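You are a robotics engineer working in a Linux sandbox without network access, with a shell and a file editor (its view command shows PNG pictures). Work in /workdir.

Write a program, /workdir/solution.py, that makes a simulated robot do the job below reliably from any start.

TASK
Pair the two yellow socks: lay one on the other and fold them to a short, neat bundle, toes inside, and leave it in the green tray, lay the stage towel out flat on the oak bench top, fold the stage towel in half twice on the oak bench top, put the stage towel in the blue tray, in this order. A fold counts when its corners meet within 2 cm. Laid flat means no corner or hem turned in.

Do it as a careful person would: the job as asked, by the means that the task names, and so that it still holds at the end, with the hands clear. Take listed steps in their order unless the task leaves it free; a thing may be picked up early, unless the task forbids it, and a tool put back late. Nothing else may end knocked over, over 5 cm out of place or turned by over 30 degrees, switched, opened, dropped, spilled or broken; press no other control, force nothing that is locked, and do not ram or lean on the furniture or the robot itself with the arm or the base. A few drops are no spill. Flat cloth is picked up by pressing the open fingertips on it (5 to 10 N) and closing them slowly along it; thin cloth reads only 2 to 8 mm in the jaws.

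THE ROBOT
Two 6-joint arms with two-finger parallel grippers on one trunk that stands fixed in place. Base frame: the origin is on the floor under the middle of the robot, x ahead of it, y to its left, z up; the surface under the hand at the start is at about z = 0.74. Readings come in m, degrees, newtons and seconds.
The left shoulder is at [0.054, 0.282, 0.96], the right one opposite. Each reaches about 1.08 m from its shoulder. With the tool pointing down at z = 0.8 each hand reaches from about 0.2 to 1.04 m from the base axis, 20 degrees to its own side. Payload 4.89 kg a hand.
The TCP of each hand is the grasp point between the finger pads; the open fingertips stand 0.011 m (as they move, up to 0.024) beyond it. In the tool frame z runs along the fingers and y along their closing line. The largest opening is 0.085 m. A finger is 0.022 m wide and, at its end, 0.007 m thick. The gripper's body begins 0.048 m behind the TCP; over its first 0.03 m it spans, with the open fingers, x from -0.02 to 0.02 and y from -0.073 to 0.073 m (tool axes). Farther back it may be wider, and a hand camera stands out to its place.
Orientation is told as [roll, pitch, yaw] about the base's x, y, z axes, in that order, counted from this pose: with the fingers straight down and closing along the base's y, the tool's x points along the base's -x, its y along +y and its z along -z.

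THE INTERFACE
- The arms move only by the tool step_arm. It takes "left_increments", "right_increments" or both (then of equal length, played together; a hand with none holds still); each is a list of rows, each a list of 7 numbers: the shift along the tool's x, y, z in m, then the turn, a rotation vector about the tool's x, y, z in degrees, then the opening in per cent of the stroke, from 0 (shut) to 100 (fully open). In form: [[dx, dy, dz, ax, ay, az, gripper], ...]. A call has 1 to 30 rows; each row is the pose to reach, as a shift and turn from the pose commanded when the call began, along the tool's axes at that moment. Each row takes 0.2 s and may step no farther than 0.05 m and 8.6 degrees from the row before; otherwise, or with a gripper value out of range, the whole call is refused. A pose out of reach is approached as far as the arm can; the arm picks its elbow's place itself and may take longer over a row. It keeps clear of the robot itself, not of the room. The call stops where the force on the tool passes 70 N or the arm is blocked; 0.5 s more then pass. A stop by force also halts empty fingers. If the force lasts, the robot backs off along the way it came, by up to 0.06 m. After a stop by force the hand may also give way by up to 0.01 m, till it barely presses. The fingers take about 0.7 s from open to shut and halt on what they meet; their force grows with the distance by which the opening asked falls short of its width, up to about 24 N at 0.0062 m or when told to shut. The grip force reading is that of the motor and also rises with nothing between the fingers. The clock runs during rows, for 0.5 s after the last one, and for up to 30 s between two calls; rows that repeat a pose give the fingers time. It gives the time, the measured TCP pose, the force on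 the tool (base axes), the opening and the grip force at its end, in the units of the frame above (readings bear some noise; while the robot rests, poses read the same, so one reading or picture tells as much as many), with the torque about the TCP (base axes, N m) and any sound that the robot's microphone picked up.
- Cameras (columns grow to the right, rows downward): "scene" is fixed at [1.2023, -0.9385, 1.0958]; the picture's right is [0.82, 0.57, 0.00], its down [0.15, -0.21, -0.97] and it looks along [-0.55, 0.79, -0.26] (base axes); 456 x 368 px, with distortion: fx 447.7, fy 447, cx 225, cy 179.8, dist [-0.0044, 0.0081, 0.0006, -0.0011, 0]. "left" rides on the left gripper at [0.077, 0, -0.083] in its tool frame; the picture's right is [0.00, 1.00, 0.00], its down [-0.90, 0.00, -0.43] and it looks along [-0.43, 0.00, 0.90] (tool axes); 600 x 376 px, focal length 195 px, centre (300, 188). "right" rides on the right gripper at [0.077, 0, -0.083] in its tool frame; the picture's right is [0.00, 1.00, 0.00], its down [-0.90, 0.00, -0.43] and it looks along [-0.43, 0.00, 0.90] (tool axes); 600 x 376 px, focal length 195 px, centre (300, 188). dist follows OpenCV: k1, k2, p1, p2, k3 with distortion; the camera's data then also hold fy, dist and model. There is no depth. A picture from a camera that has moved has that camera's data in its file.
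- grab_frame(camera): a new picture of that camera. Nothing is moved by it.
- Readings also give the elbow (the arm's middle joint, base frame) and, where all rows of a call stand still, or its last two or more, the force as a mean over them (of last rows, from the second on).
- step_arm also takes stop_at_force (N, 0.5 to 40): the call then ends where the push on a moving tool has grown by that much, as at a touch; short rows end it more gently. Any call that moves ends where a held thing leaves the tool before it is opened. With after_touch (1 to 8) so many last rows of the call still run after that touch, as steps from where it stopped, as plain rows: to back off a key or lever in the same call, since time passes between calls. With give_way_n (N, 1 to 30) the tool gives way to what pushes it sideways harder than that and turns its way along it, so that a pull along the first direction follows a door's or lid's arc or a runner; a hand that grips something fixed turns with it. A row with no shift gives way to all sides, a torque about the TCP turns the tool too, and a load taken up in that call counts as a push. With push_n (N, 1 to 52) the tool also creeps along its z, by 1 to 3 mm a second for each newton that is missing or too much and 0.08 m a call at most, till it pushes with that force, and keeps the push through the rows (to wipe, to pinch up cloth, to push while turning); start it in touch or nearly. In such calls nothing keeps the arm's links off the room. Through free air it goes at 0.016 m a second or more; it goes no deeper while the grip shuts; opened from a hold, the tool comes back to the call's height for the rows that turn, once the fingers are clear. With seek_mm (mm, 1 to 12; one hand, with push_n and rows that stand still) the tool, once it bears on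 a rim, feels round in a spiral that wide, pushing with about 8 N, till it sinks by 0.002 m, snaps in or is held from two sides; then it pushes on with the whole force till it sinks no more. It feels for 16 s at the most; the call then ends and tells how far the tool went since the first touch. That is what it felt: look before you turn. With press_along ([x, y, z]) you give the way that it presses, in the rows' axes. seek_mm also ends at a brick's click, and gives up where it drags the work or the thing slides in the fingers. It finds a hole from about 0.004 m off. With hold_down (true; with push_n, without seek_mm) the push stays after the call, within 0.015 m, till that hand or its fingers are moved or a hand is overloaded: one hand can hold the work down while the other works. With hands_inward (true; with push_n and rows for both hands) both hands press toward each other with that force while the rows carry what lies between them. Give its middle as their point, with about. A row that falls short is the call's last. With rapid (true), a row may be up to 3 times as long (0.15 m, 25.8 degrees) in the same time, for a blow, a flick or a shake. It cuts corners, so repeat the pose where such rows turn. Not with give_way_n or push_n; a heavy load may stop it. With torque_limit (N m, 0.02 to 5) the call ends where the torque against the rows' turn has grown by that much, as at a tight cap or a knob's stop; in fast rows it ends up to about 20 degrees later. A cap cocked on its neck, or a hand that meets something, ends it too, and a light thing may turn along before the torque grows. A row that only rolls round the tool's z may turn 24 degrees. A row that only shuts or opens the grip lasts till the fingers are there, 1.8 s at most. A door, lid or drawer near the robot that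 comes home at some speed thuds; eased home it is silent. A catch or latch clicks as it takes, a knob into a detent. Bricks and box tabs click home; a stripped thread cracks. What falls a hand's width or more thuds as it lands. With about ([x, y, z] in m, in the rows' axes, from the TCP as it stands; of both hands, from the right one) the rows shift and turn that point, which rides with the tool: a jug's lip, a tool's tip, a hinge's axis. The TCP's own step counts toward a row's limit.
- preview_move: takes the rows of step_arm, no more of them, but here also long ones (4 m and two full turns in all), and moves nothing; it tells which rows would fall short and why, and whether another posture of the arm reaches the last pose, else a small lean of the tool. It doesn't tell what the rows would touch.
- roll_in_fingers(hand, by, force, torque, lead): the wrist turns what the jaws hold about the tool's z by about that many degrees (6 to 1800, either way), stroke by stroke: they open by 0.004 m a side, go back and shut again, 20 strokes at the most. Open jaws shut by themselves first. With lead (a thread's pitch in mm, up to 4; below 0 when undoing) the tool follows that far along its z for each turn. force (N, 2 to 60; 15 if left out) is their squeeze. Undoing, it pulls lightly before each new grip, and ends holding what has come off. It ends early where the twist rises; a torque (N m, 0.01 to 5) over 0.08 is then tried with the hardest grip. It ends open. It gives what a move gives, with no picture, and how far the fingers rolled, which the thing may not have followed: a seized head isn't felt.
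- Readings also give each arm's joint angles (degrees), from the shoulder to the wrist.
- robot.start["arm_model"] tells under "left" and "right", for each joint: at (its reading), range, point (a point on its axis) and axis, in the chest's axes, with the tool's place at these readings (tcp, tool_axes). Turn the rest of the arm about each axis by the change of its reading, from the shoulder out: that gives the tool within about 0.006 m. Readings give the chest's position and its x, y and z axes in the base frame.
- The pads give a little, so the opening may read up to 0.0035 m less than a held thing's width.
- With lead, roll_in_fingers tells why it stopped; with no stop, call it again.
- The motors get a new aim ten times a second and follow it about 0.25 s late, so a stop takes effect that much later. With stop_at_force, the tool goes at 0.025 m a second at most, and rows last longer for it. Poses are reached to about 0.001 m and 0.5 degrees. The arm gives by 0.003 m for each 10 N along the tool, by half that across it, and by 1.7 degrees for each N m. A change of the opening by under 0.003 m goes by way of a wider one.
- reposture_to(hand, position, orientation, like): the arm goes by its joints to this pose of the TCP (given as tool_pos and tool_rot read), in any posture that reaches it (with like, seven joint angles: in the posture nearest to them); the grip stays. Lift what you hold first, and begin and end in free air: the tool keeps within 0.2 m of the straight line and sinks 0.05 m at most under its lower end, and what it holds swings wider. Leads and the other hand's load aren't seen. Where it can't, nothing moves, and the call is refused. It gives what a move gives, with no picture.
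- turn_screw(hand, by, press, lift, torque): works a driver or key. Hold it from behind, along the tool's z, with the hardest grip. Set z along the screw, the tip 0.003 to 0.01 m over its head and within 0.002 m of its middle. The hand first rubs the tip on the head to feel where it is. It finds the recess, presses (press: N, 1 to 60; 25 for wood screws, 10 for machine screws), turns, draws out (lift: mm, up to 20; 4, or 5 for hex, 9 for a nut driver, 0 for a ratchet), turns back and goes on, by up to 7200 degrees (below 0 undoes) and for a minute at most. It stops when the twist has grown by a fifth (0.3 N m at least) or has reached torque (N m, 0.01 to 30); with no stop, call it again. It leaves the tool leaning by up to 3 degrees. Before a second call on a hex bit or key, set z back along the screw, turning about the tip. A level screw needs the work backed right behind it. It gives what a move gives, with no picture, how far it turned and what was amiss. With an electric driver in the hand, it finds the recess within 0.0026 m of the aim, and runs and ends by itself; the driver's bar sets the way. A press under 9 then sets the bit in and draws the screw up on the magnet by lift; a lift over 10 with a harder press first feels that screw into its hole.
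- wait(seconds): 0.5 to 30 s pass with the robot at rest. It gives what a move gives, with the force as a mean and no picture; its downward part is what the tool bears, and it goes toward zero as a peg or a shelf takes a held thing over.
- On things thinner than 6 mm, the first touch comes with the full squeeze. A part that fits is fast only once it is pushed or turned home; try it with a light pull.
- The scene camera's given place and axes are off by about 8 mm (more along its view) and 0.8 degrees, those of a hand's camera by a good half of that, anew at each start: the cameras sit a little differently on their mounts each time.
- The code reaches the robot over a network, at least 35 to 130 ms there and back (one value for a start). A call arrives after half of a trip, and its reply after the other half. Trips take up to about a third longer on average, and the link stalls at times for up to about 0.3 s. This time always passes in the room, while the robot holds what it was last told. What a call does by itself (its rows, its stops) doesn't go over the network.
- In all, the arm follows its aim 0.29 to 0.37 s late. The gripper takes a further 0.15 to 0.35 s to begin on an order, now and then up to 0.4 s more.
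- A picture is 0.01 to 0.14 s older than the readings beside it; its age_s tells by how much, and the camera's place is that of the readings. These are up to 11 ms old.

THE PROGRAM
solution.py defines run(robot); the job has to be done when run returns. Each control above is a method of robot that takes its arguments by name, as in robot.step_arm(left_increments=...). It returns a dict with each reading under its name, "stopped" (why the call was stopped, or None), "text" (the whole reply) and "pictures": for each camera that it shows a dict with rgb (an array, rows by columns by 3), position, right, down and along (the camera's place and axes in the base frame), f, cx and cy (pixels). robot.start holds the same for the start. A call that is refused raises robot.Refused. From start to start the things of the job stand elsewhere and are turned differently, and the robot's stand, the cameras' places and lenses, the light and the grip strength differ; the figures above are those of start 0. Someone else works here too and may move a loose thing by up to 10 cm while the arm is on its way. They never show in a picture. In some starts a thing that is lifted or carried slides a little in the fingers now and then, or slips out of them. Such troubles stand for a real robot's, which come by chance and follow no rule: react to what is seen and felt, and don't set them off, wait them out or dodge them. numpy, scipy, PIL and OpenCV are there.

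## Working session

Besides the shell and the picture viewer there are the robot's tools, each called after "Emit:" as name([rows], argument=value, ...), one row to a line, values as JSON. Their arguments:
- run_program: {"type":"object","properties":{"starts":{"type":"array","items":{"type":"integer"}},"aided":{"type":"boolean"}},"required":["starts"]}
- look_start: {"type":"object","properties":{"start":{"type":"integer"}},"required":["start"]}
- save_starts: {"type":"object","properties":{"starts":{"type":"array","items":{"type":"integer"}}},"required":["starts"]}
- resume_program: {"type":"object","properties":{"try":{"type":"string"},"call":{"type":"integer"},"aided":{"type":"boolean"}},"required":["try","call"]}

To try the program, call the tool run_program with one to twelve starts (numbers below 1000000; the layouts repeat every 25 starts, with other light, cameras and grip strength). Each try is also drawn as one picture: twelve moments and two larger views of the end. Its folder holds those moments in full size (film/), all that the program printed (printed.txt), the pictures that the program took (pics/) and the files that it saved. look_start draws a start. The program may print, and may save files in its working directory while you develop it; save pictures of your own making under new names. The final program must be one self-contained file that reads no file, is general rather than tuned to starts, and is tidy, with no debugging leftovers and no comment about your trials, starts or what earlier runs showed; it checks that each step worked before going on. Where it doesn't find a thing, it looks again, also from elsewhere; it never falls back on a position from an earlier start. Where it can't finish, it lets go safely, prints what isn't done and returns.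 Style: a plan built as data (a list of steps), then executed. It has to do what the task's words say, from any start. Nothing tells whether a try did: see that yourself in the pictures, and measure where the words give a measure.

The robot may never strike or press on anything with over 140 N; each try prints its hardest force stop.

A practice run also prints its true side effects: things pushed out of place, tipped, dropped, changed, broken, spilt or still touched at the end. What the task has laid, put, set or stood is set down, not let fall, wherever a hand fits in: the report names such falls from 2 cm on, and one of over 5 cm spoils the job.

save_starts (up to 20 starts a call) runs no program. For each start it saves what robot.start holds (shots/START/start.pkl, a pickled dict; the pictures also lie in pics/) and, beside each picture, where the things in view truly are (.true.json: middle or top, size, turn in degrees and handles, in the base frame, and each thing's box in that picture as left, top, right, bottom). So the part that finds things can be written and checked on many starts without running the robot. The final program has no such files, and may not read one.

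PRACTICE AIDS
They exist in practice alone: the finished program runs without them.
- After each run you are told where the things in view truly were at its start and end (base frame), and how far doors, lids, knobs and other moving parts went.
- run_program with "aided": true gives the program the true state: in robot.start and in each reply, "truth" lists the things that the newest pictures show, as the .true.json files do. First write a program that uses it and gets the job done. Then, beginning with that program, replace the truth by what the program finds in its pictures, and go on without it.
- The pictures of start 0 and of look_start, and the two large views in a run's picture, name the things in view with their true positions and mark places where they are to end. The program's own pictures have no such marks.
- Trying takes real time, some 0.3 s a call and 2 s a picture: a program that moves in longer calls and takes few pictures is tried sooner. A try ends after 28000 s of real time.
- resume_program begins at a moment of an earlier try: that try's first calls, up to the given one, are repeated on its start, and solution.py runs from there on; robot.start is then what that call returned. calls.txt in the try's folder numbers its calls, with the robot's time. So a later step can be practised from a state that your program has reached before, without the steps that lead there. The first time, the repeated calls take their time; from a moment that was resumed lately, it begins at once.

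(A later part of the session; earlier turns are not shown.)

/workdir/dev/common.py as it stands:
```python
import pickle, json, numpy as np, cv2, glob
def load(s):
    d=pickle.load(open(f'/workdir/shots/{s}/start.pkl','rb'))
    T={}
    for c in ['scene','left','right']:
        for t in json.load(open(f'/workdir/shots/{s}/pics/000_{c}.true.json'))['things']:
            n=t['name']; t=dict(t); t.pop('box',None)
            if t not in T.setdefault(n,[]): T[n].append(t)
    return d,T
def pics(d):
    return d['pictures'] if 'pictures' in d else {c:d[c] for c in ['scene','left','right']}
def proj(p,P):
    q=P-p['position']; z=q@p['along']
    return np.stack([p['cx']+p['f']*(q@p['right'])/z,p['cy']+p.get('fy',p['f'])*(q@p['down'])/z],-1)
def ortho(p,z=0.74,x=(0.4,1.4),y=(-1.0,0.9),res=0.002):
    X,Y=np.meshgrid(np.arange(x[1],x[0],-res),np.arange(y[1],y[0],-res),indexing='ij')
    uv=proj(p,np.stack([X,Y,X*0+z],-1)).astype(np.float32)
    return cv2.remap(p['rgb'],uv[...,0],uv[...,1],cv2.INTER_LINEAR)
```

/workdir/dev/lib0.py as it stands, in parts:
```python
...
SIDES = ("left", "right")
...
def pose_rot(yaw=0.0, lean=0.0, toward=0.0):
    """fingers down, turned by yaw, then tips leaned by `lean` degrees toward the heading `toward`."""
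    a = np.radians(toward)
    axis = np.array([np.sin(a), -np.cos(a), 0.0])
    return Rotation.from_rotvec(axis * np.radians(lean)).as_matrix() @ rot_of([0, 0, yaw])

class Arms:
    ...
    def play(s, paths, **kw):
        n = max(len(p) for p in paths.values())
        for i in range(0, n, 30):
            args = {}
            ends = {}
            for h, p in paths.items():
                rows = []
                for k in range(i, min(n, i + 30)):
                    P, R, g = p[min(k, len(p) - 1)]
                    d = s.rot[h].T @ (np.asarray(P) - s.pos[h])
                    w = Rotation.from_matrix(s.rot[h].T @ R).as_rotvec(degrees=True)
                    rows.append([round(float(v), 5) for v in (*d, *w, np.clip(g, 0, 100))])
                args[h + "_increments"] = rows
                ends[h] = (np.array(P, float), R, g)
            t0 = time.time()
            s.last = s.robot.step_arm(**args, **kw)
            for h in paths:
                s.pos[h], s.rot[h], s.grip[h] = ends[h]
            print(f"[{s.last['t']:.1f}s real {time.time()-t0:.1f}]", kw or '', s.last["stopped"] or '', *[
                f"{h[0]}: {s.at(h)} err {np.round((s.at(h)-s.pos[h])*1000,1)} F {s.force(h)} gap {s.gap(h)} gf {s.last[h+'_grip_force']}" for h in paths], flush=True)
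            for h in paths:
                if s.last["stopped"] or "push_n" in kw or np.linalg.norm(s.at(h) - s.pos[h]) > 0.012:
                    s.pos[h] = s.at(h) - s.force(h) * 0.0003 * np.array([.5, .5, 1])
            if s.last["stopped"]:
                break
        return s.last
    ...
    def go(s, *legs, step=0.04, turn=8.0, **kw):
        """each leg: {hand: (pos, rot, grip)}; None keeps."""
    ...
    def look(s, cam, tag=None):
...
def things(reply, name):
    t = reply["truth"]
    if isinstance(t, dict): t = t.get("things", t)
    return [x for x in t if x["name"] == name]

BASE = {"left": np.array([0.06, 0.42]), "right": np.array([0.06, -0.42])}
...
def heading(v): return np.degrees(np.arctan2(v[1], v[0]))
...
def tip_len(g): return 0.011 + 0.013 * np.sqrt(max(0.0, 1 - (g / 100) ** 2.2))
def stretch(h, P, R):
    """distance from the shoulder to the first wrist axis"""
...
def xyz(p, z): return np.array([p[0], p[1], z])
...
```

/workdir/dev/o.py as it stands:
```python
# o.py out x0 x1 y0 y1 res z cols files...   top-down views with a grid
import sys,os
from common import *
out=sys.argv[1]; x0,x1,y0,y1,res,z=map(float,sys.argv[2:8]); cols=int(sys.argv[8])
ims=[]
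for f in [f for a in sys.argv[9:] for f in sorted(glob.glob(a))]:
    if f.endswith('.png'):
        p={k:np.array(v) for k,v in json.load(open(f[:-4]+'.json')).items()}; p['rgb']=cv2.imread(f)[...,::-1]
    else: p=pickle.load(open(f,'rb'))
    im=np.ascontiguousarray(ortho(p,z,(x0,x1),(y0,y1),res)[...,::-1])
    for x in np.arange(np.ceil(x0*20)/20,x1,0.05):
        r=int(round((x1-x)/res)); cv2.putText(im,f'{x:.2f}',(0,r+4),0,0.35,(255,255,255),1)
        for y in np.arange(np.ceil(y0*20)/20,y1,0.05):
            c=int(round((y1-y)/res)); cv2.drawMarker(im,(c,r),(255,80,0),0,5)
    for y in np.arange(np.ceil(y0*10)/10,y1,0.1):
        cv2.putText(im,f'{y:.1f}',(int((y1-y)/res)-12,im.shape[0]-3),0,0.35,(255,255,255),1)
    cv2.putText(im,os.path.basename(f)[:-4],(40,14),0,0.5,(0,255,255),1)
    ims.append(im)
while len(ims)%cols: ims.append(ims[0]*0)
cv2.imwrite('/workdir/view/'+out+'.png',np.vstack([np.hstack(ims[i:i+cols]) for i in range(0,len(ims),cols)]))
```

View /workdir/view/m.png

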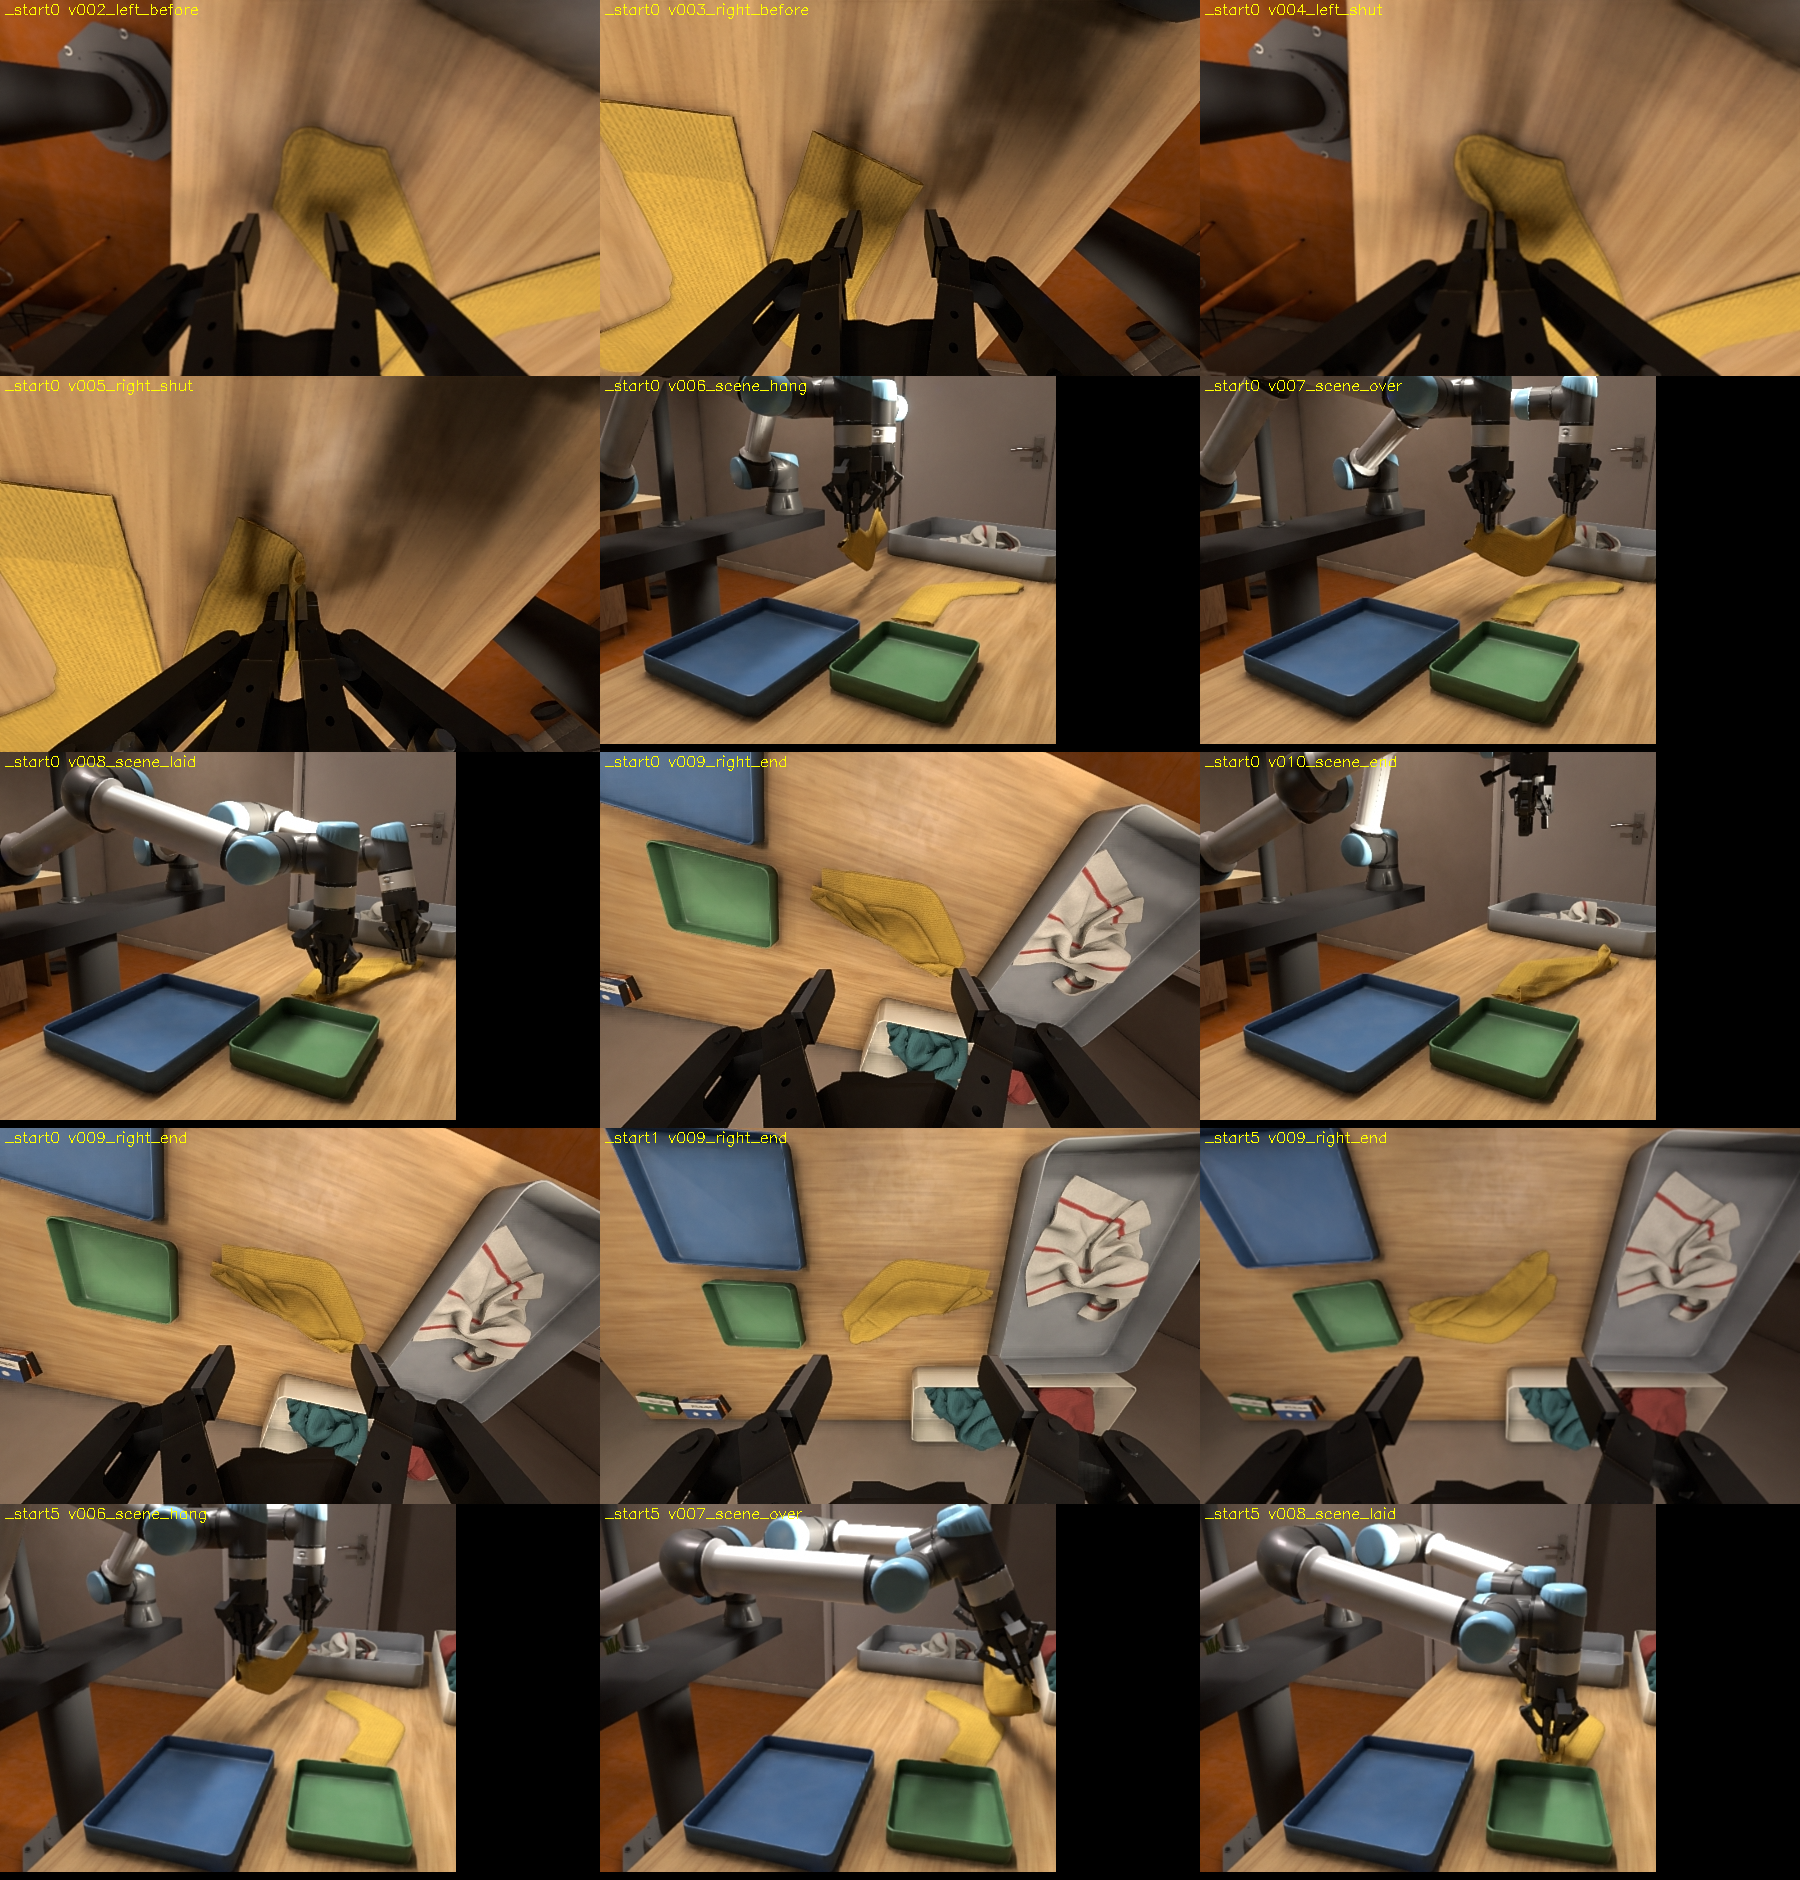

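```bash
cd /workdir/dev; python3 o.py o 0.74 1.08 -0.32 0.22 0.0006 0.75 2 '../runs/005_start*/v009*'; python3 - <<'E'
import pickle,cv2,numpy as np
ims=[]
for f,b in [('v007_scene_over',(210,100,390,250)),('v008_scene_laid',(270,150,450,300)),('v010_scene_end',(270,150,450,300))]:
    im=pickle.load(open(f'/workdir/runs/005_start0/{f}.pkl','rb'))['rgb'][b[1]:b[3],b[0]:b[2],::-1]
    ims.append(cv2.resize(im,(600,500),interpolation=cv2.INTER_CUBIC))
a=cv2.imread('/workdir/view/o.png')
cv2.imwrite('/workdir/view/o.png',np.vstack([a[:,:1800],np.hstack(ims)]))
E
grep -B2 -A2 "42.1s" ../runs/005_start0/printed.txt | cut -c1-300
```

```text
look 8 scene laid real 2.6
[38.3s real 46.6]   l: [0.9792 0.1121 0.8798] err [-0.2  1.  -1.6] F [-0.5  0.6 -0.8] gap 0.0425 gf 0.1 r: [ 0.894  -0.1501  0.8816] err [-0.9 -1.4 -0.9] F [-0.4  0.5 -0.9] gap 0.0418 gf 0.1
[42.1s real 7.7]   l: [0.6795 0.3842 1.0511] err [ 79.5 -73.3 -48.9] F [-0.5 -0.8 -0.8] gap 0.0762 gf 0.1 r: [ 0.8224 -0.0335  1.0582] err [ 22.4 -41.  -61.8] F [0.4 0.7 0.1] gap 0.0762 gf 0.1
look 9 right end real 1.4
look 10 scene end real 1.3
```

View /workdir/view/o.png

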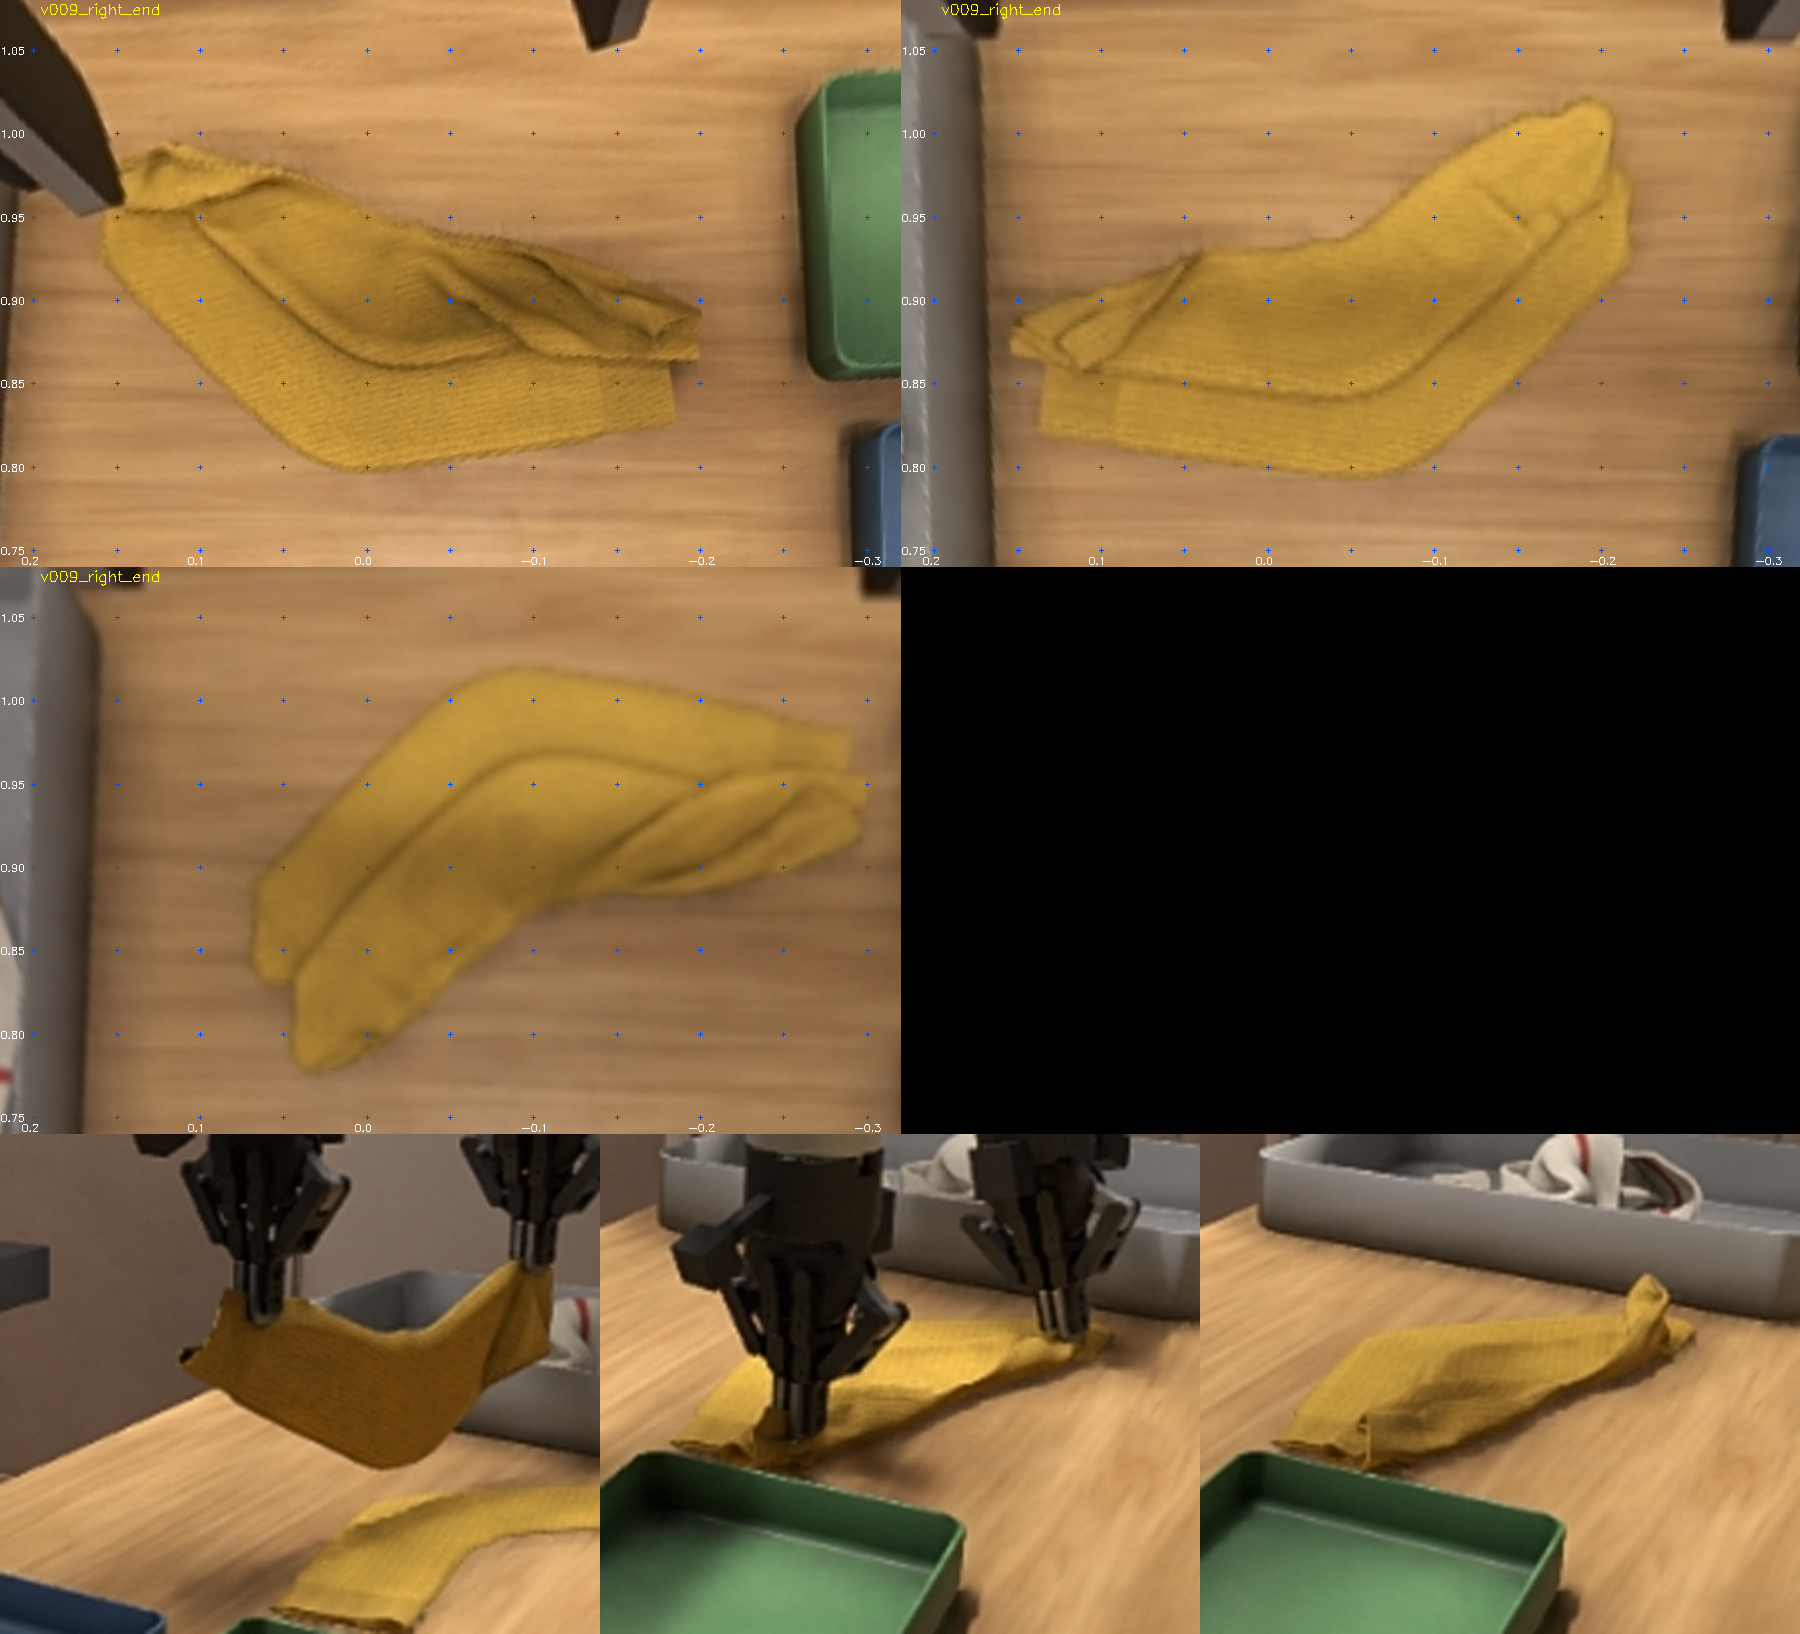

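```bash
cd /workdir/dev; python3 - <<'E'
s=open('lib0.py').read()
s=s.replace('''            for h in paths:
                if s.last["stopped"] or "push_n"''','''            extra = [l for l in s.last["text"].split("\\n") if not l.startswith(("t:", "left_", "right_", "chest", "left joints", "right joints", "stopped in"))]
            if extra: print("   NOTE", extra)
            for h in paths:
                if s.last["stopped"] or "push_n"''')
s+='''
def hd(a): return np.array([np.cos(np.radians(a)), np.sin(np.radians(a))])
def start_no(): return int(os.getcwd().split("start")[-1].split("_")[0])
def hand_pose(h, tip, cam, g, nod=None, roll=0.0, limit=0.805):
    """cam: heading of the camera's side; nod: tips lean toward the camera side (+) about the closing line;
    roll: tips lean toward cam+90. tip: xy of the tips' middle, z of their lowest point."""
    tip = np.asarray(tip, float)
    sign = 1 if hd(cam) @ (tip[:2] - BASE[h]) > 0 else -1
    out = heading(tip[:2] - BASE[h])
    tries = [(nod, 0)] if nod is not None else [(sign * l, 0) for l in np.arange(0, 36, 0.5)]
    tries += [(tries[-1][0], l) for l in np.arange(1, 50, 0.5)]
    for n, extra in tries:
        R = pose_rot(cam + 180, n, cam)
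        R = Rotation.from_rotvec(R[:, 0] * np.radians(-roll)).as_matrix() @ R
        a = np.radians(out)
        R = Rotation.from_rotvec(np.array([np.sin(a), -np.cos(a), 0.0]) * np.radians(extra)).as_matrix() @ R
        low = 0.011 * abs(R[2, 0]) + (g / 100 * 0.0425 + 0.007) * abs(R[2, 1])
        P = tip + [0, 0, low] - R[:, 2] * tip_len(g)
        if stretch(h, P, R) < limit: break
    return (P, R, g)
def mean_force(A, h): return np.array(A.last.get(h + "_mean force", A.last[h + "_wrist_force"]))
def qpinch(A, pose, floor, g=40, force=7, rows=6):
    """pose: hand -> f(z, g)"""
    z = {h: floor + 0.002 for h in pose}
    A.go({**{h: pose[h](floor + 0.02, g) for h in pose}}, {**{h: pose[h](z[h], g) for h in pose}, "step": 0.008}, {"rows": 2})
    for h in pose: z[h] -= np.clip((force - mean_force(A, h)[2]) * 0.00035, -0.003, 0.003)
    A.play({h: [pose[h](z[h] + 0.0001 * (i % 2), v) for i, v in enumerate([g] + list(np.linspace(g, 0, rows)) + [0, 0])] for h in pose})
    return z
'''
open('lib0.py','w').write(s)
E
cat > e3.py <<'E'
def run(robot):
    A = Arms(robot)
    k = start_no() // 25
    diag = k % 2 == 0
    y0 = things(robot.start, "oak bench top")[0]["top"][1]
    c = np.array(things(robot.start, "stage towel")[0]["corners"])
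    far, near = c[0, :2], c[3, :2]
    A.go({"left": ([0.78, y0 + 0.54, 1.0], pose_rot(0), 100), "right": ([0.7, y0 + 0.1, 1.05], pose_rot(0), 100)})
    A.look("left", "towel"); A.look("right", "socks")
    if diag:
        spot = {"left": far + hd(135) * 0.016, "right": near + hd(35) * 0.016}
        cam = {"left": 45, "right": 125}
    else:
        spot = {"left": far + [-0.004, 0.016], "right": near + [0.008, 0.016]}
        cam = {"left": 90, "right": 90}
    g = 40
    A.go({"left": hand_pose("left", xyz(spot["left"], 0.88), cam["left"], g)})
    A.go({"right": hand_pose("right", xyz(spot["right"], 0.88), cam["right"], g)})
    pose = {h: (lambda z, g, h=h: hand_pose(h, xyz(spot[h], z), cam[h], g)) for h in SIDES}
    A.look("left", "above"); A.look("right", "above"); A.look("scene", "above")
    qpinch(A, pose, 0.744, g)
    A.look("left", "shut"); A.look("right", "shut")
    yc = y0 + 0.12
    W = 0.262
    def both(c, z, ang, w=W, **k):
        return {**{h: hand_pose(h, xyz(np.array(c) + s * hd(ang) * w / 2, z), cam[h] + ang, 0, nod=0) for h, s in (("left", 1), ("right", -1))}, **k}
    mid = (spot["left"] + spot["right"]) / 2
    A.go({h: pose[h](0.86, 0) for h in SIDES}, both(mid + [-0.08, -0.06], 1.05, 30), both([0.6, yc + 0.15], 1.20, 70), both([0.48, yc], 1.20, 90))
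    A.look("scene", "hang")
    A.go(both([0.48, yc], 0.84, 90), both([0.75, yc], 0.80, 90))
    A.look("scene", "drag")
    print(things(A.last, "stage towel"))
E
cat lib0.py e3.py > ../solution.py
```

```text
(no output)
```

Emit:
run_program(starts=[0,7,8,32,33,48], aided=true)

```text
start 0: the program ran to its end; ended at 29 s after 16 calls; force stops 0; side effects: stage towel is still touched; picture: runs/006_start0/film.png
truly, at the start (base frame, m): green tray inside top [0.943, -0.358, 0.744], turned -87.0 degrees; yellow sock middle [0.729, 0.008, 0.742]; yellow sock middle [0.891, 0.009, 0.743]; stage towel middle [0.809, 0.403, 0.768]; oak bench top top [0.949, -0.15, 0.74], turned -90.0 degrees; blue tray inside top [0.711, -0.433, 0.744], turned -89.0 degrees; grey basket middle [0.832, 0.406, 0.775], turned -94.0 degrees
truly, at the end (base frame, m): green tray inside top [0.943, -0.358, 0.744], turned -87.0 degrees; yellow sock middle [0.729, 0.008, 0.742]; yellow sock middle [0.891, 0.009, 0.743]; stage towel middle [0.503, 0.378, 0.816]; oak bench top top [0.949, -0.15, 0.74], turned -90.0 degrees; blue tray inside top [0.711, -0.433, 0.744], turned -89.0 degrees; grey basket middle [0.829, 0.402, 0.775], turned -93.0 degrees
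[2.7s real 3.0]   r: [ 0.7003 -0.0516  1.0503] err [ 0.3 -1.6  0.3] F [0.3 0.4 1.1] gap 0.0851 gf 0.0 l: [0.7798 0.3897 1.0001] err [-0.2 -0.3  0.1] F [ 0.  -0.3  0.1] gap 0.0851 gf 0.1
look 1 left towel real 1.4
look 2 right socks real 1.1
[8.0s real 5.7]   l: [0.9044 0.302  0.9044] err [-0.3  0.7  1.3] F [-0.4  0.4  0.4] gap 0.0342 gf 0.1
[10.8s real 3.3]   r: [0.6586 0.3112 0.9074] err [-1.3  0.2  0.6] F [ 0.9  0.2 -0.6] gap 0.0338 gf 0.0
look 3 left above real 1.7
look 4 right above real 1.1
look 5 scene above real 1.1
[13.6s real 5.2]   r: [0.6597 0.3107 0.7759] err [-0.8 -1.1  4.1] F [0.7 2.6 7. ] gap 0.0345 gf 0.8 l: [0.9043 0.3017 0.7709] err [-0.4  0.4  1.8] F [ 0.4 -0.5  2.8] gap 0.0342 gf 0.0
[23.3s real 33.8]   l: [0.9048 0.3017 0.7713] err [0.1 0.4 2.9] F [-0.4 -0.1  6.5] gap 0.0056 gf 3.0 r: [0.6604 0.3107 0.7741] err [-0.4 -0.7  0.9] F [-1.3 -0.2  3.5] gap 0.0028 gf 24.4
look 6 left shut real 2.1
look 7 right shut real 1.8
[24.8s real 4.2]  stopped in row 3 (left hand): the held thing left the tool; the commanded pose is now the measured one r: [0.6626 0.3122 0.8083] err [ 182.6  473.2 -415.7] F [ 2.  -1.2 -1.9] gap 0.0028 gf 23.7 l: [0.9066 0.3044 0.8044] err [ 426.6  203.4 -419.6] F [ 2.   3.1 -3.2] gap 0.0 gf 19.5
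look 8 scene hang real 1.8
[28.5s real 12.1]   r: [0.3562 0.372  1.018 ] err [-393.8  533.   194. ] F [-0.7 -0.6 -0.5] gap 0.0028 gf 23.8 l: [0.7485 0.6294 0.8543] err [ -1.5 528.4  30.3] F [-0.7  0.7 -0.4] gap 0.0 gf 19.2
   NOTE ['right hand out of reach, approached as far as the arm can: row 10 (row 10: the arm would meet the other arm; short by 0.021 m and 0.0 degrees)']
look 9 scene drag real 1.8
[{'name': 'stage towel', 'centre': [0.502, 0.379, 0.816], 'corners': [[0.348, 0.268, 0.735], [0.666, 0.294, 0.747], [0.672, 0.438, 0.756], [0.347, 0.397, 0.988]], 'top_z': 1.002}]

start 7: the program ran to its end; ended at 25 s after 16 calls; force stops 0; side effects: stage towel is still touched; picture: runs/006_start7/film.png
truly, at the start (base frame, m): green tray inside top [0.933, -0.516, 0.744], turned -91.0 degrees; yellow sock middle [0.68, -0.148, 0.742]; yellow sock middle [0.94, -0.188, 0.743]; stage towel middle [0.809, 0.252, 0.767]; oak bench top top [0.949, -0.3, 0.74], turned -90.0 degrees; blue tray inside top [0.696, -0.544, 0.744], turned -85.0 degrees; blue tray middle [0.696, -0.544, 0.757], turned -85.0 degrees; grey basket middle [0.822, 0.222, 0.775], turned -90.0 degrees
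truly, at the end (base frame, m): green tray inside top [0.933, -0.516, 0.744], turned -91.0 degrees; yellow sock middle [0.68, -0.148, 0.742]; yellow sock middle [0.94, -0.188, 0.743]; stage towel middle [0.513, 0.293, 0.77]; oak bench top top [0.949, -0.3, 0.74], turned -90.0 degrees; blue tray inside top [0.696, -0.544, 0.744], turned -85.0 degrees; grey basket middle [0.584, 0.254, 0.775], turned -103.0 degrees
[2.1s real 1.9]   r: [ 0.7016 -0.202   1.0504] err [ 1.6 -2.   0.4] F [ 0.1 -0.2 -0.1] gap 0.0852 gf 0.1 l: [0.7807 0.241  1.002 ] err [0.7 1.  2. ] F [-0.1 -0.2  0. ] gap 0.0852 gf 0.1
look 1 left towel real 1.3
look 2 right socks real 1.1
[6.4s real 4.3]   l: [0.9066 0.156  0.9032] err [-0.1 -0.3  0.1] F [ 0.2 -0.2 -0.3] gap 0.0335 gf 0.1
[9.3s real 4.1]   r: [0.6522 0.1707 0.9052] err [0.1 0.5 2.1] F [ 0.8  0.2 -0.1] gap 0.0342 gf 0.0
look 3 left above real 1.8
look 4 right above real 1.3
look 5 scene above real 0.9
[11.9s real 4.7]   r: [0.6524 0.1706 0.7709] err [0.3 0.4 1.8] F [ 0.4 -0.4  1.6] gap 0.0342 gf 0.4 l: [0.9068 0.1561 0.7708] err [ 0.1 -0.2  1.7] F [ 0.2 -0.5  3.5] gap 0.0344 gf 0.1
[21.1s real 36.3]   l: [0.907  0.156  0.7718] err [ 0.3 -0.3  3.3] F [-0.7  0.1  5.8] gap 0.0 gf 24.9 r: [0.6523 0.171  0.7714] err [0.2 0.8 3.2] F [-0.2  0.7  5.6] gap 0.0033 gf 36.8
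look 6 left shut real 2.1
look 7 right shut real 1.5
[22.3s real 4.7]  stopped in row 3 (left hand): the held thing left the tool; the commanded pose is now the measured one r: [0.6556 0.1698 0.7993] err [ 175.6  480.8 -424.7] F [ 1.4 -1.3 -2.2] gap 0.0033 gf 36.9 l: [0.9085 0.1592 0.7984] err [ 428.5  208.2 -425.6] F [ 2.4  1.1 -3.1] gap 0.0 gf 25.2
look 8 scene hang real 1.6
[25.1s real 10.4]   r: [0.3152 0.2931 0.8455] err [-434.8  604.1   21.5] F [ 1.2  0.1 -0.1] gap 0.0033 gf 36.3 l: [0.7449 0.4847 0.8524] err [ -5.1 533.7  28.4] F [-0.3 -0.3  0.1] gap 0.0 gf 25.0
   NOTE ['right hand out of reach, approached as far as the arm can: row 10 (row 10: the arm would meet the other arm; short by 0.037 m and 0.0 degrees)']
look 9 scene drag real 1.6
[{'name': 'stage towel', 'centre': [0.513, 0.293, 0.77], 'corners': [[0.494, 0.109, 0.748], [0.705, 0.292, 0.763], [0.539, 0.376, 0.768], [0.305, 0.308, 0.82]], 'top_z': 0.832}]

start 8: the program ran to its end; ended at 22 s after 16 calls; force stops 0; side effects: none; picture: runs/006_start8/film.png
truly, at the start (base frame, m): green tray inside top [0.934, -0.298, 0.744], turned -93.0 degrees; yellow sock middle [0.73, 0.052, 0.742]; yellow sock middle [0.94, 0.028, 0.743]; stage towel middle [0.808, 0.453, 0.767]; oak bench top top [0.949, -0.1, 0.74], turned -90.0 degrees; blue tray inside top [0.692, -0.326, 0.744], turned -90.0 degrees; blue tray middle [0.692, -0.326, 0.757], turned -90.0 degrees
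truly, at the end (base frame, m): green tray inside top [0.934, -0.298, 0.744], turned -93.0 degrees; yellow sock middle [0.73, 0.052, 0.742]; yellow sock middle [0.94, 0.028, 0.743]; stage towel middle [0.819, 0.43, 0.765]; oak bench top top [0.949, -0.1, 0.74], turned -90.0 degrees; blue tray inside top [0.692, -0.326, 0.744], turned -90.0 degrees; grey basket middle [0.815, 0.457, 0.775], turned -87.0 degrees
[2.3s real 2.6]   l: [0.7799 0.4395 1.0003] err [-0.1 -0.5  0.3] F [ 0.  -1.2  0.1] gap 0.0849 gf 0.0 r: [ 7.000e-01 -1.000e-04  1.051e+00] err [ 0.  -0.1  1. ] F [-0.9  0.   0.2] gap 0.0854 gf 0.0
look 1 left towel real 1.3
look 2 right socks real 1.0
[6.5s real 3.5]   l: [0.9042 0.3569 0.9031] err [-0.5 -0.4 -0. ] F [-0.7  1.   0.6] gap 0.0343 gf 0.0
[9.3s real 3.7]   r: [0.6609 0.3555 0.9097] err [-0.2 -0.2  0.1] F [0.  0.6 0.1] gap 0.0339 gf 0.0
look 3 left above real 1.9
look 4 right above real 1.3
look 5 scene above real 1.1
[11.8s real 4.4]   l: [0.9049 0.3567 0.7708] err [ 0.2 -0.6  1.7] F [ 0.7 -0.2  2.2] gap 0.0343 gf 0.5 r: [0.6605 0.3557 0.7821] err [-1.1 -0.6  7.1] F [ 3.9  4.9 12.4] gap 0.0339 gf 0.2
[16.4s real 13.8]   l: [0.9051 0.3568 0.7715] err [ 0.4 -0.5  3.1] F [-0.3 -1.4  5.4] gap 0.0023 gf 18.3 r: [0.6603 0.3567 0.7806] err [-1.5  1.   6.5] F [-1.1  3.3 10.4] gap 0.0001 gf 16.0
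look 6 left shut real 2.0
look 7 right shut real 1.4
[18.7s real 7.8]  stopped in row 8 (left hand): the held thing left the tool; the commanded pose is now the measured one l: [0.8536 0.3658 0.9872] err [ 373.6  214.8 -236.8] F [-0.8  1.2  0.3] gap 0.0001 gf 9.8 r: [0.6185 0.2934 0.9901] err [ 138.5  404.4 -233.9] F [-1.6  0.5  1.3] gap 0.0001 gf 16.0
look 8 scene hang real 1.5
[21.6s real 4.5]   l: [0.6101 0.6004 0.8892] err [-139.9  449.4   65.2] F [-0.2  0.  -0.1] gap 0.0001 gf 10.2 r: [0.283  0.3173 0.9421] err [-467.   428.3  118.1] F [-0.8  0.4  0.3] gap 0.0001 gf 16.6
   NOTE ['left hand out of reach, approached as far as the arm can: row 10 (row 10: the arm would meet the other arm; short by 0.018 m and 0.0 degrees)', 'right hand out of reach, approached as far as the arm can: row 10 (row 10: the arm would meet the other arm; short by 0.03 m and 0.0 degrees)']
look 9 scene drag real 1.5
[{'name': 'stage towel', 'centre': [0.819, 0.43, 0.765], 'corners': [[0.705, 0.289, 0.754], [0.905, 0.297, 0.763], [0.935, 0.512, 0.773], [0.736, 0.504, 0.753]], 'top_z': 0.812}]

start 32: the program ran to its end; ended at 36 s after 16 calls; force stops 0; side effects: stage towel is still touched; picture: runs/006_start32/film.png
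truly, at the start (base frame, m): green tray inside top [0.934, -0.515, 0.744], turned -91.0 degrees; yellow sock middle [0.68, -0.147, 0.742]; yellow sock middle [0.94, -0.188, 0.743]; stage towel middle [0.809, 0.252, 0.767]; oak bench top top [0.95, -0.3, 0.74], turned -90.0 degrees; blue tray inside top [0.696, -0.544, 0.744], turned -85.0 degrees; blue tray middle [0.696, -0.544, 0.757], turned -85.0 degrees; grey basket middle [0.822, 0.222, 0.775], turned -90.0 degrees
truly, at the end (base frame, m): green tray inside top [0.934, -0.515, 0.744], turned -91.0 degrees; yellow sock middle [0.68, -0.147, 0.742]; yellow sock middle [0.94, -0.188, 0.743]; stage towel middle [0.564, -0.314, 0.686]; oak bench top top [0.95, -0.3, 0.74], turned -90.0 degrees; blue tray inside top [0.696, -0.544, 0.744], turned -85.0 degrees; blue tray middle [0.696, -0.544, 0.757], turned -85.0 degrees; green tray middle [0.934, -0.515, 0.757], turned -91.0 degrees; grey basket middle [0.822, 0.222, 0.775], turned -90.0 degrees
[2.2s real 2.0]   r: [ 0.6997 -0.1998  1.0496] err [-0.3  0.2 -0.4] F [ 0.1 -0.2 -0.6] gap 0.085 gf 0.1 l: [0.7801 0.2408 1.0005] err [0.1 0.8 0.5] F [ 0.3 -0.2 -0.2] gap 0.0853 gf 0.0
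look 1 left towel real 1.4
look 2 right socks real 1.2
[5.9s real 3.6]   l: [0.9132 0.1611 0.9029] err [-0.8  0.1 -0.2] F [0.6 0.3 0.5] gap 0.0345 gf 0.1
[9.3s real 3.9]   r: [0.6459 0.1781 0.9023] err [-1.1  0.1 -0.8] F [-0.4 -0.3 -0.7] gap 0.0344 gf 0.0
look 3 left above real 1.7
look 4 right above real 1.3
look 5 scene above real 1.3
[12.2s real 4.8]   r: [0.6468 0.1781 0.7712] err [-0.2  0.1  2.1] F [-0.5  0.1  2.1] gap 0.0344 gf 0.2 l: [0.9136 0.161  0.7712] err [-0.4  0.   2.1] F [0.9 0.3 3.4] gap 0.0345 gf 0.1
[25.9s real 46.9]   l: [0.9142 0.1604 0.7716] err [ 0.2 -0.6  3. ] F [-0.4 -0.6  5.5] gap 0.0 gf 18.8 r: [0.6476 0.1785 0.7716] err [0.6 0.5 3.2] F [0.7 0.8 5.2] gap 0.0024 gf 39.7
look 6 left shut real 2.2
look 7 right shut real 2.0
[31.7s real 19.8]   r: [ 0.4796 -0.311   1.2235] err [-0.4  0.  -0.5] F [0.6 0.1 0.1] gap 0.0024 gf 39.8 l: [ 0.48   -0.0491  1.2239] err [ 0.  -0.1 -0.1] F [-0.8  0.1  0.3] gap 0.0 gf 19.0
look 8 scene hang real 2.2
[35.9s real 14.1]   r: [ 0.7503 -0.3105  0.8234] err [ 0.3  0.5 -0.6] F [-0.5  0.3 -0.8] gap 0.0024 gf 39.7 l: [ 0.7498 -0.0495  0.8244] err [-0.2 -0.5  0.4] F [-0.1  0.   0. ] gap 0.0 gf 18.7
look 9 scene drag real 2.0
[{'name': 'stage towel', 'centre': [0.568, -0.315, 0.686], 'corners': [[0.513, -0.422, 0.678], [0.775, -0.311, 0.804], [0.731, -0.294, 0.785], [0.48, -0.243, 0.537]], 'top_z': 0.813}]

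start 33: the program ran to its end; ended at 30 s after 16 calls; force stops 0; side effects: stage towel is still touched; picture: runs/006_start33/film.png
truly, at the start (base frame, m): green tray inside top [0.934, -0.298, 0.744], turned -93.0 degrees; yellow sock middle [0.73, 0.052, 0.742]; yellow sock middle [0.94, 0.028, 0.743]; stage towel middle [0.808, 0.453, 0.767]; oak bench top top [0.949, -0.1, 0.74], turned -90.0 degrees; blue tray inside top [0.692, -0.326, 0.744], turned -90.0 degrees; grey basket middle [0.816, 0.458, 0.775], turned -87.0 degrees; blue tray middle [0.692, -0.326, 0.757], turned -90.0 degrees
truly, at the end (base frame, m): green tray inside top [0.934, -0.298, 0.744], turned -93.0 degrees; yellow sock middle [0.73, 0.052, 0.742]; yellow sock middle [0.94, 0.028, 0.743]; stage towel middle [0.573, -0.105, 0.678]; oak bench top top [0.949, -0.1, 0.74], turned -90.0 degrees; blue tray inside top [0.692, -0.326, 0.744], turned -90.0 degrees; blue tray middle [0.692, -0.326, 0.757], turned -90.0 degrees; green tray middle [0.934, -0.298, 0.757], turned -93.0 degrees; grey basket middle [0.816, 0.458, 0.775], turned -87.0 degrees
[2.2s real 2.4]   l: [0.7768 0.4386 1.0006] err [-3.2 -1.4  0.6] F [-0.6 -0.7  0.1] gap 0.0852 gf 0.0 r: [0.6993 0.0018 1.0496] err [-0.7  1.8 -0.4] F [-0.3  0.6  0.3] gap 0.0851 gf 0.0
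look 1 left towel real 1.4
look 2 right socks real 1.0
[5.5s real 3.5]   l: [0.9123 0.3619 0.9035] err [ 0.3 -0.1  0.4] F [-0.3  0.  -0.1] gap 0.0339 gf 0.0
[8.8s real 5.0]   r: [0.6493 0.3658 0.9051] err [-1.7 -0.7 -0.5] F [ 0.3  0.1 -0.2] gap 0.0343 gf 0.1
look 3 left above real 1.3
look 4 right above real 1.1
look 5 scene above real 1.1
[11.5s real 5.1]   l: [0.9118 0.3617 0.7708] err [-0.2 -0.3  1.7] F [0.6 0.1 4.2] gap 0.0345 gf 0.8 r: [0.6498 0.3677 0.7729] err [-1.2 -0.3  1.3] F [-0.5 -0.1  3. ] gap 0.0343 gf 0.0
[20.8s real 33.2]   l: [0.9118 0.3621 0.7715] err [-0.2  0.1  2.6] F [-1.   0.5  5.2] gap 0.0 gf 16.6 r: [0.6516 0.3679 0.7735] err [0.6 0.3 2.9] F [ 0.7 -0.3  3.7] gap 0.0027 gf 23.6
look 6 left shut real 1.9
look 7 right shut real 1.6
[26.2s real 17.8]   l: [0.4781 0.1522 1.2252] err [-1.9  1.2  1.2] F [0.2 0.7 0.3] gap 0.0 gf 16.5 r: [ 0.4826 -0.1116  1.2235] err [ 2.6 -0.6 -0.5] F [-1.2 -1.   0. ] gap 0.0024 gf 23.4
look 8 scene hang real 2.0
[30.2s real 11.9]   l: [0.7491 0.1499 0.8239] err [-0.9 -1.1 -0.1] F [-0.1  0.  -0.8] gap 0.0 gf 16.2 r: [ 0.7482 -0.1101  0.8221] err [-1.8  0.9 -1.9] F [ 0.1  0.2 -1.5] gap 0.0024 gf 23.6
look 9 scene drag real 1.5
[{'name': 'stage towel', 'centre': [0.576, -0.104, 0.678], 'corners': [[0.531, -0.232, 0.572], [0.769, -0.11, 0.808], [0.562, 0.013, 0.51], [0.527, -0.026, 0.571]], 'top_z': 0.81}]

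start 48: the program ran to its end; ended at 31 s after 16 calls; force stops 0; side effects: stage towel is still touched; picture: runs/006_start48/film.png
truly, at the start (base frame, m): green tray inside top [0.944, -0.47, 0.744], turned -84.0 degrees; yellow sock middle [0.891, -0.095, 0.742]; yellow sock middle [0.68, -0.134, 0.743]; stage towel middle [0.808, 0.302, 0.768]; oak bench top top [0.95, -0.25, 0.74], turned -90.0 degrees; blue tray inside top [0.698, -0.552, 0.744], turned -89.0 degrees; blue tray middle [0.698, -0.552, 0.757], turned -89.0 degrees
truly, at the end (base frame, m): green tray inside top [0.944, -0.47, 0.744], turned -84.0 degrees; yellow sock middle [0.891, -0.095, 0.742]; yellow sock middle [0.68, -0.134, 0.743]; stage towel middle [0.566, -0.259, 0.685]; oak bench top top [0.95, -0.25, 0.74], turned -90.0 degrees; blue tray inside top [0.698, -0.552, 0.744], turned -89.0 degrees; green tray middle [0.944, -0.47, 0.757], turned -84.0 degrees; blue tray middle [0.698, -0.552, 0.757], turned -89.0 degrees; grey basket middle [0.827, 0.326, 0.775], turned -89.0 degrees
[2.5s real 2.4]   r: [ 0.701  -0.1505  1.0495] err [ 1.  -0.5 -0.5] F [-0.3  0.1 -0.4] gap 0.085 gf 0.1 l: [0.7822 0.2896 0.9986] err [ 2.2 -0.4 -1.4] F [0.7 0.  0.1] gap 0.085 gf 0.1
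look 1 left towel real 1.3
look 2 right socks real 1.1
[6.0s real 3.2]   l: [0.9109 0.2058 0.9047] err [-1.1 -0.2  1.6] F [0.5 0.8 0. ] gap 0.0336 gf 0.0
[9.3s real 3.7]   r: [0.6507 0.224  0.9027] err [ 0.7  0.  -0.4] F [ 0.7  0.7 -0.5] gap 0.0348 gf 0.1
look 3 left above real 1.5
look 4 right above real 1.2
look 5 scene above real 1.1
[12.2s real 5.0]   r: [0.6507 0.2244 0.7707] err [0.7 0.4 1.6] F [ 0.1 -0.8  4.8] gap 0.0348 gf 0.0 l: [0.9133 0.2059 0.7711] err [ 1.3 -0.1  2. ] F [0.6 0.6 2.3] gap 0.0336 gf 0.0
[20.8s real 27.6]   l: [0.9116 0.2059 0.7711] err [-0.4 -0.1  2.9] F [-0.6 -1.3  7.5] gap 0.0 gf 8.1 r: [0.6507 0.2246 0.7718] err [0.7 0.6 2.7] F [1.3 0.1 4. ] gap 0.0029 gf 20.6
look 6 left shut real 2.1
look 7 right shut real 1.7
[26.6s real 20.8]   r: [ 0.4825 -0.2604  1.2237] err [ 2.5  0.6 -0.3] F [-0.2  0.7 -1.1] gap 0.0029 gf 19.6 l: [ 4.807e-01 -9.000e-04  1.225e+00] err [ 0.7 -1.9  1. ] F [-0.1  0.4 -0.1] gap 0.0 gf 7.7
look 8 scene hang real 2.1
[30.9s real 13.3]   r: [ 0.7503 -0.2636  0.8254] err [ 0.3 -2.6  1.4] F [-1.  -0.3 -0.2] gap 0.0029 gf 19.9 l: [0.7503 0.0017 0.8252] err [0.3 0.7 1.2] F [0.  0.6 0.1] gap 0.0 gf 7.1
look 9 scene drag real 1.8
[{'name': 'stage towel', 'centre': [0.571, -0.259, 0.685], 'corners': [[0.534, -0.367, 0.67], [0.772, -0.264, 0.807], [0.515, -0.158, 0.538], [0.507, -0.362, 0.654]], 'top_z': 0.818}]
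```

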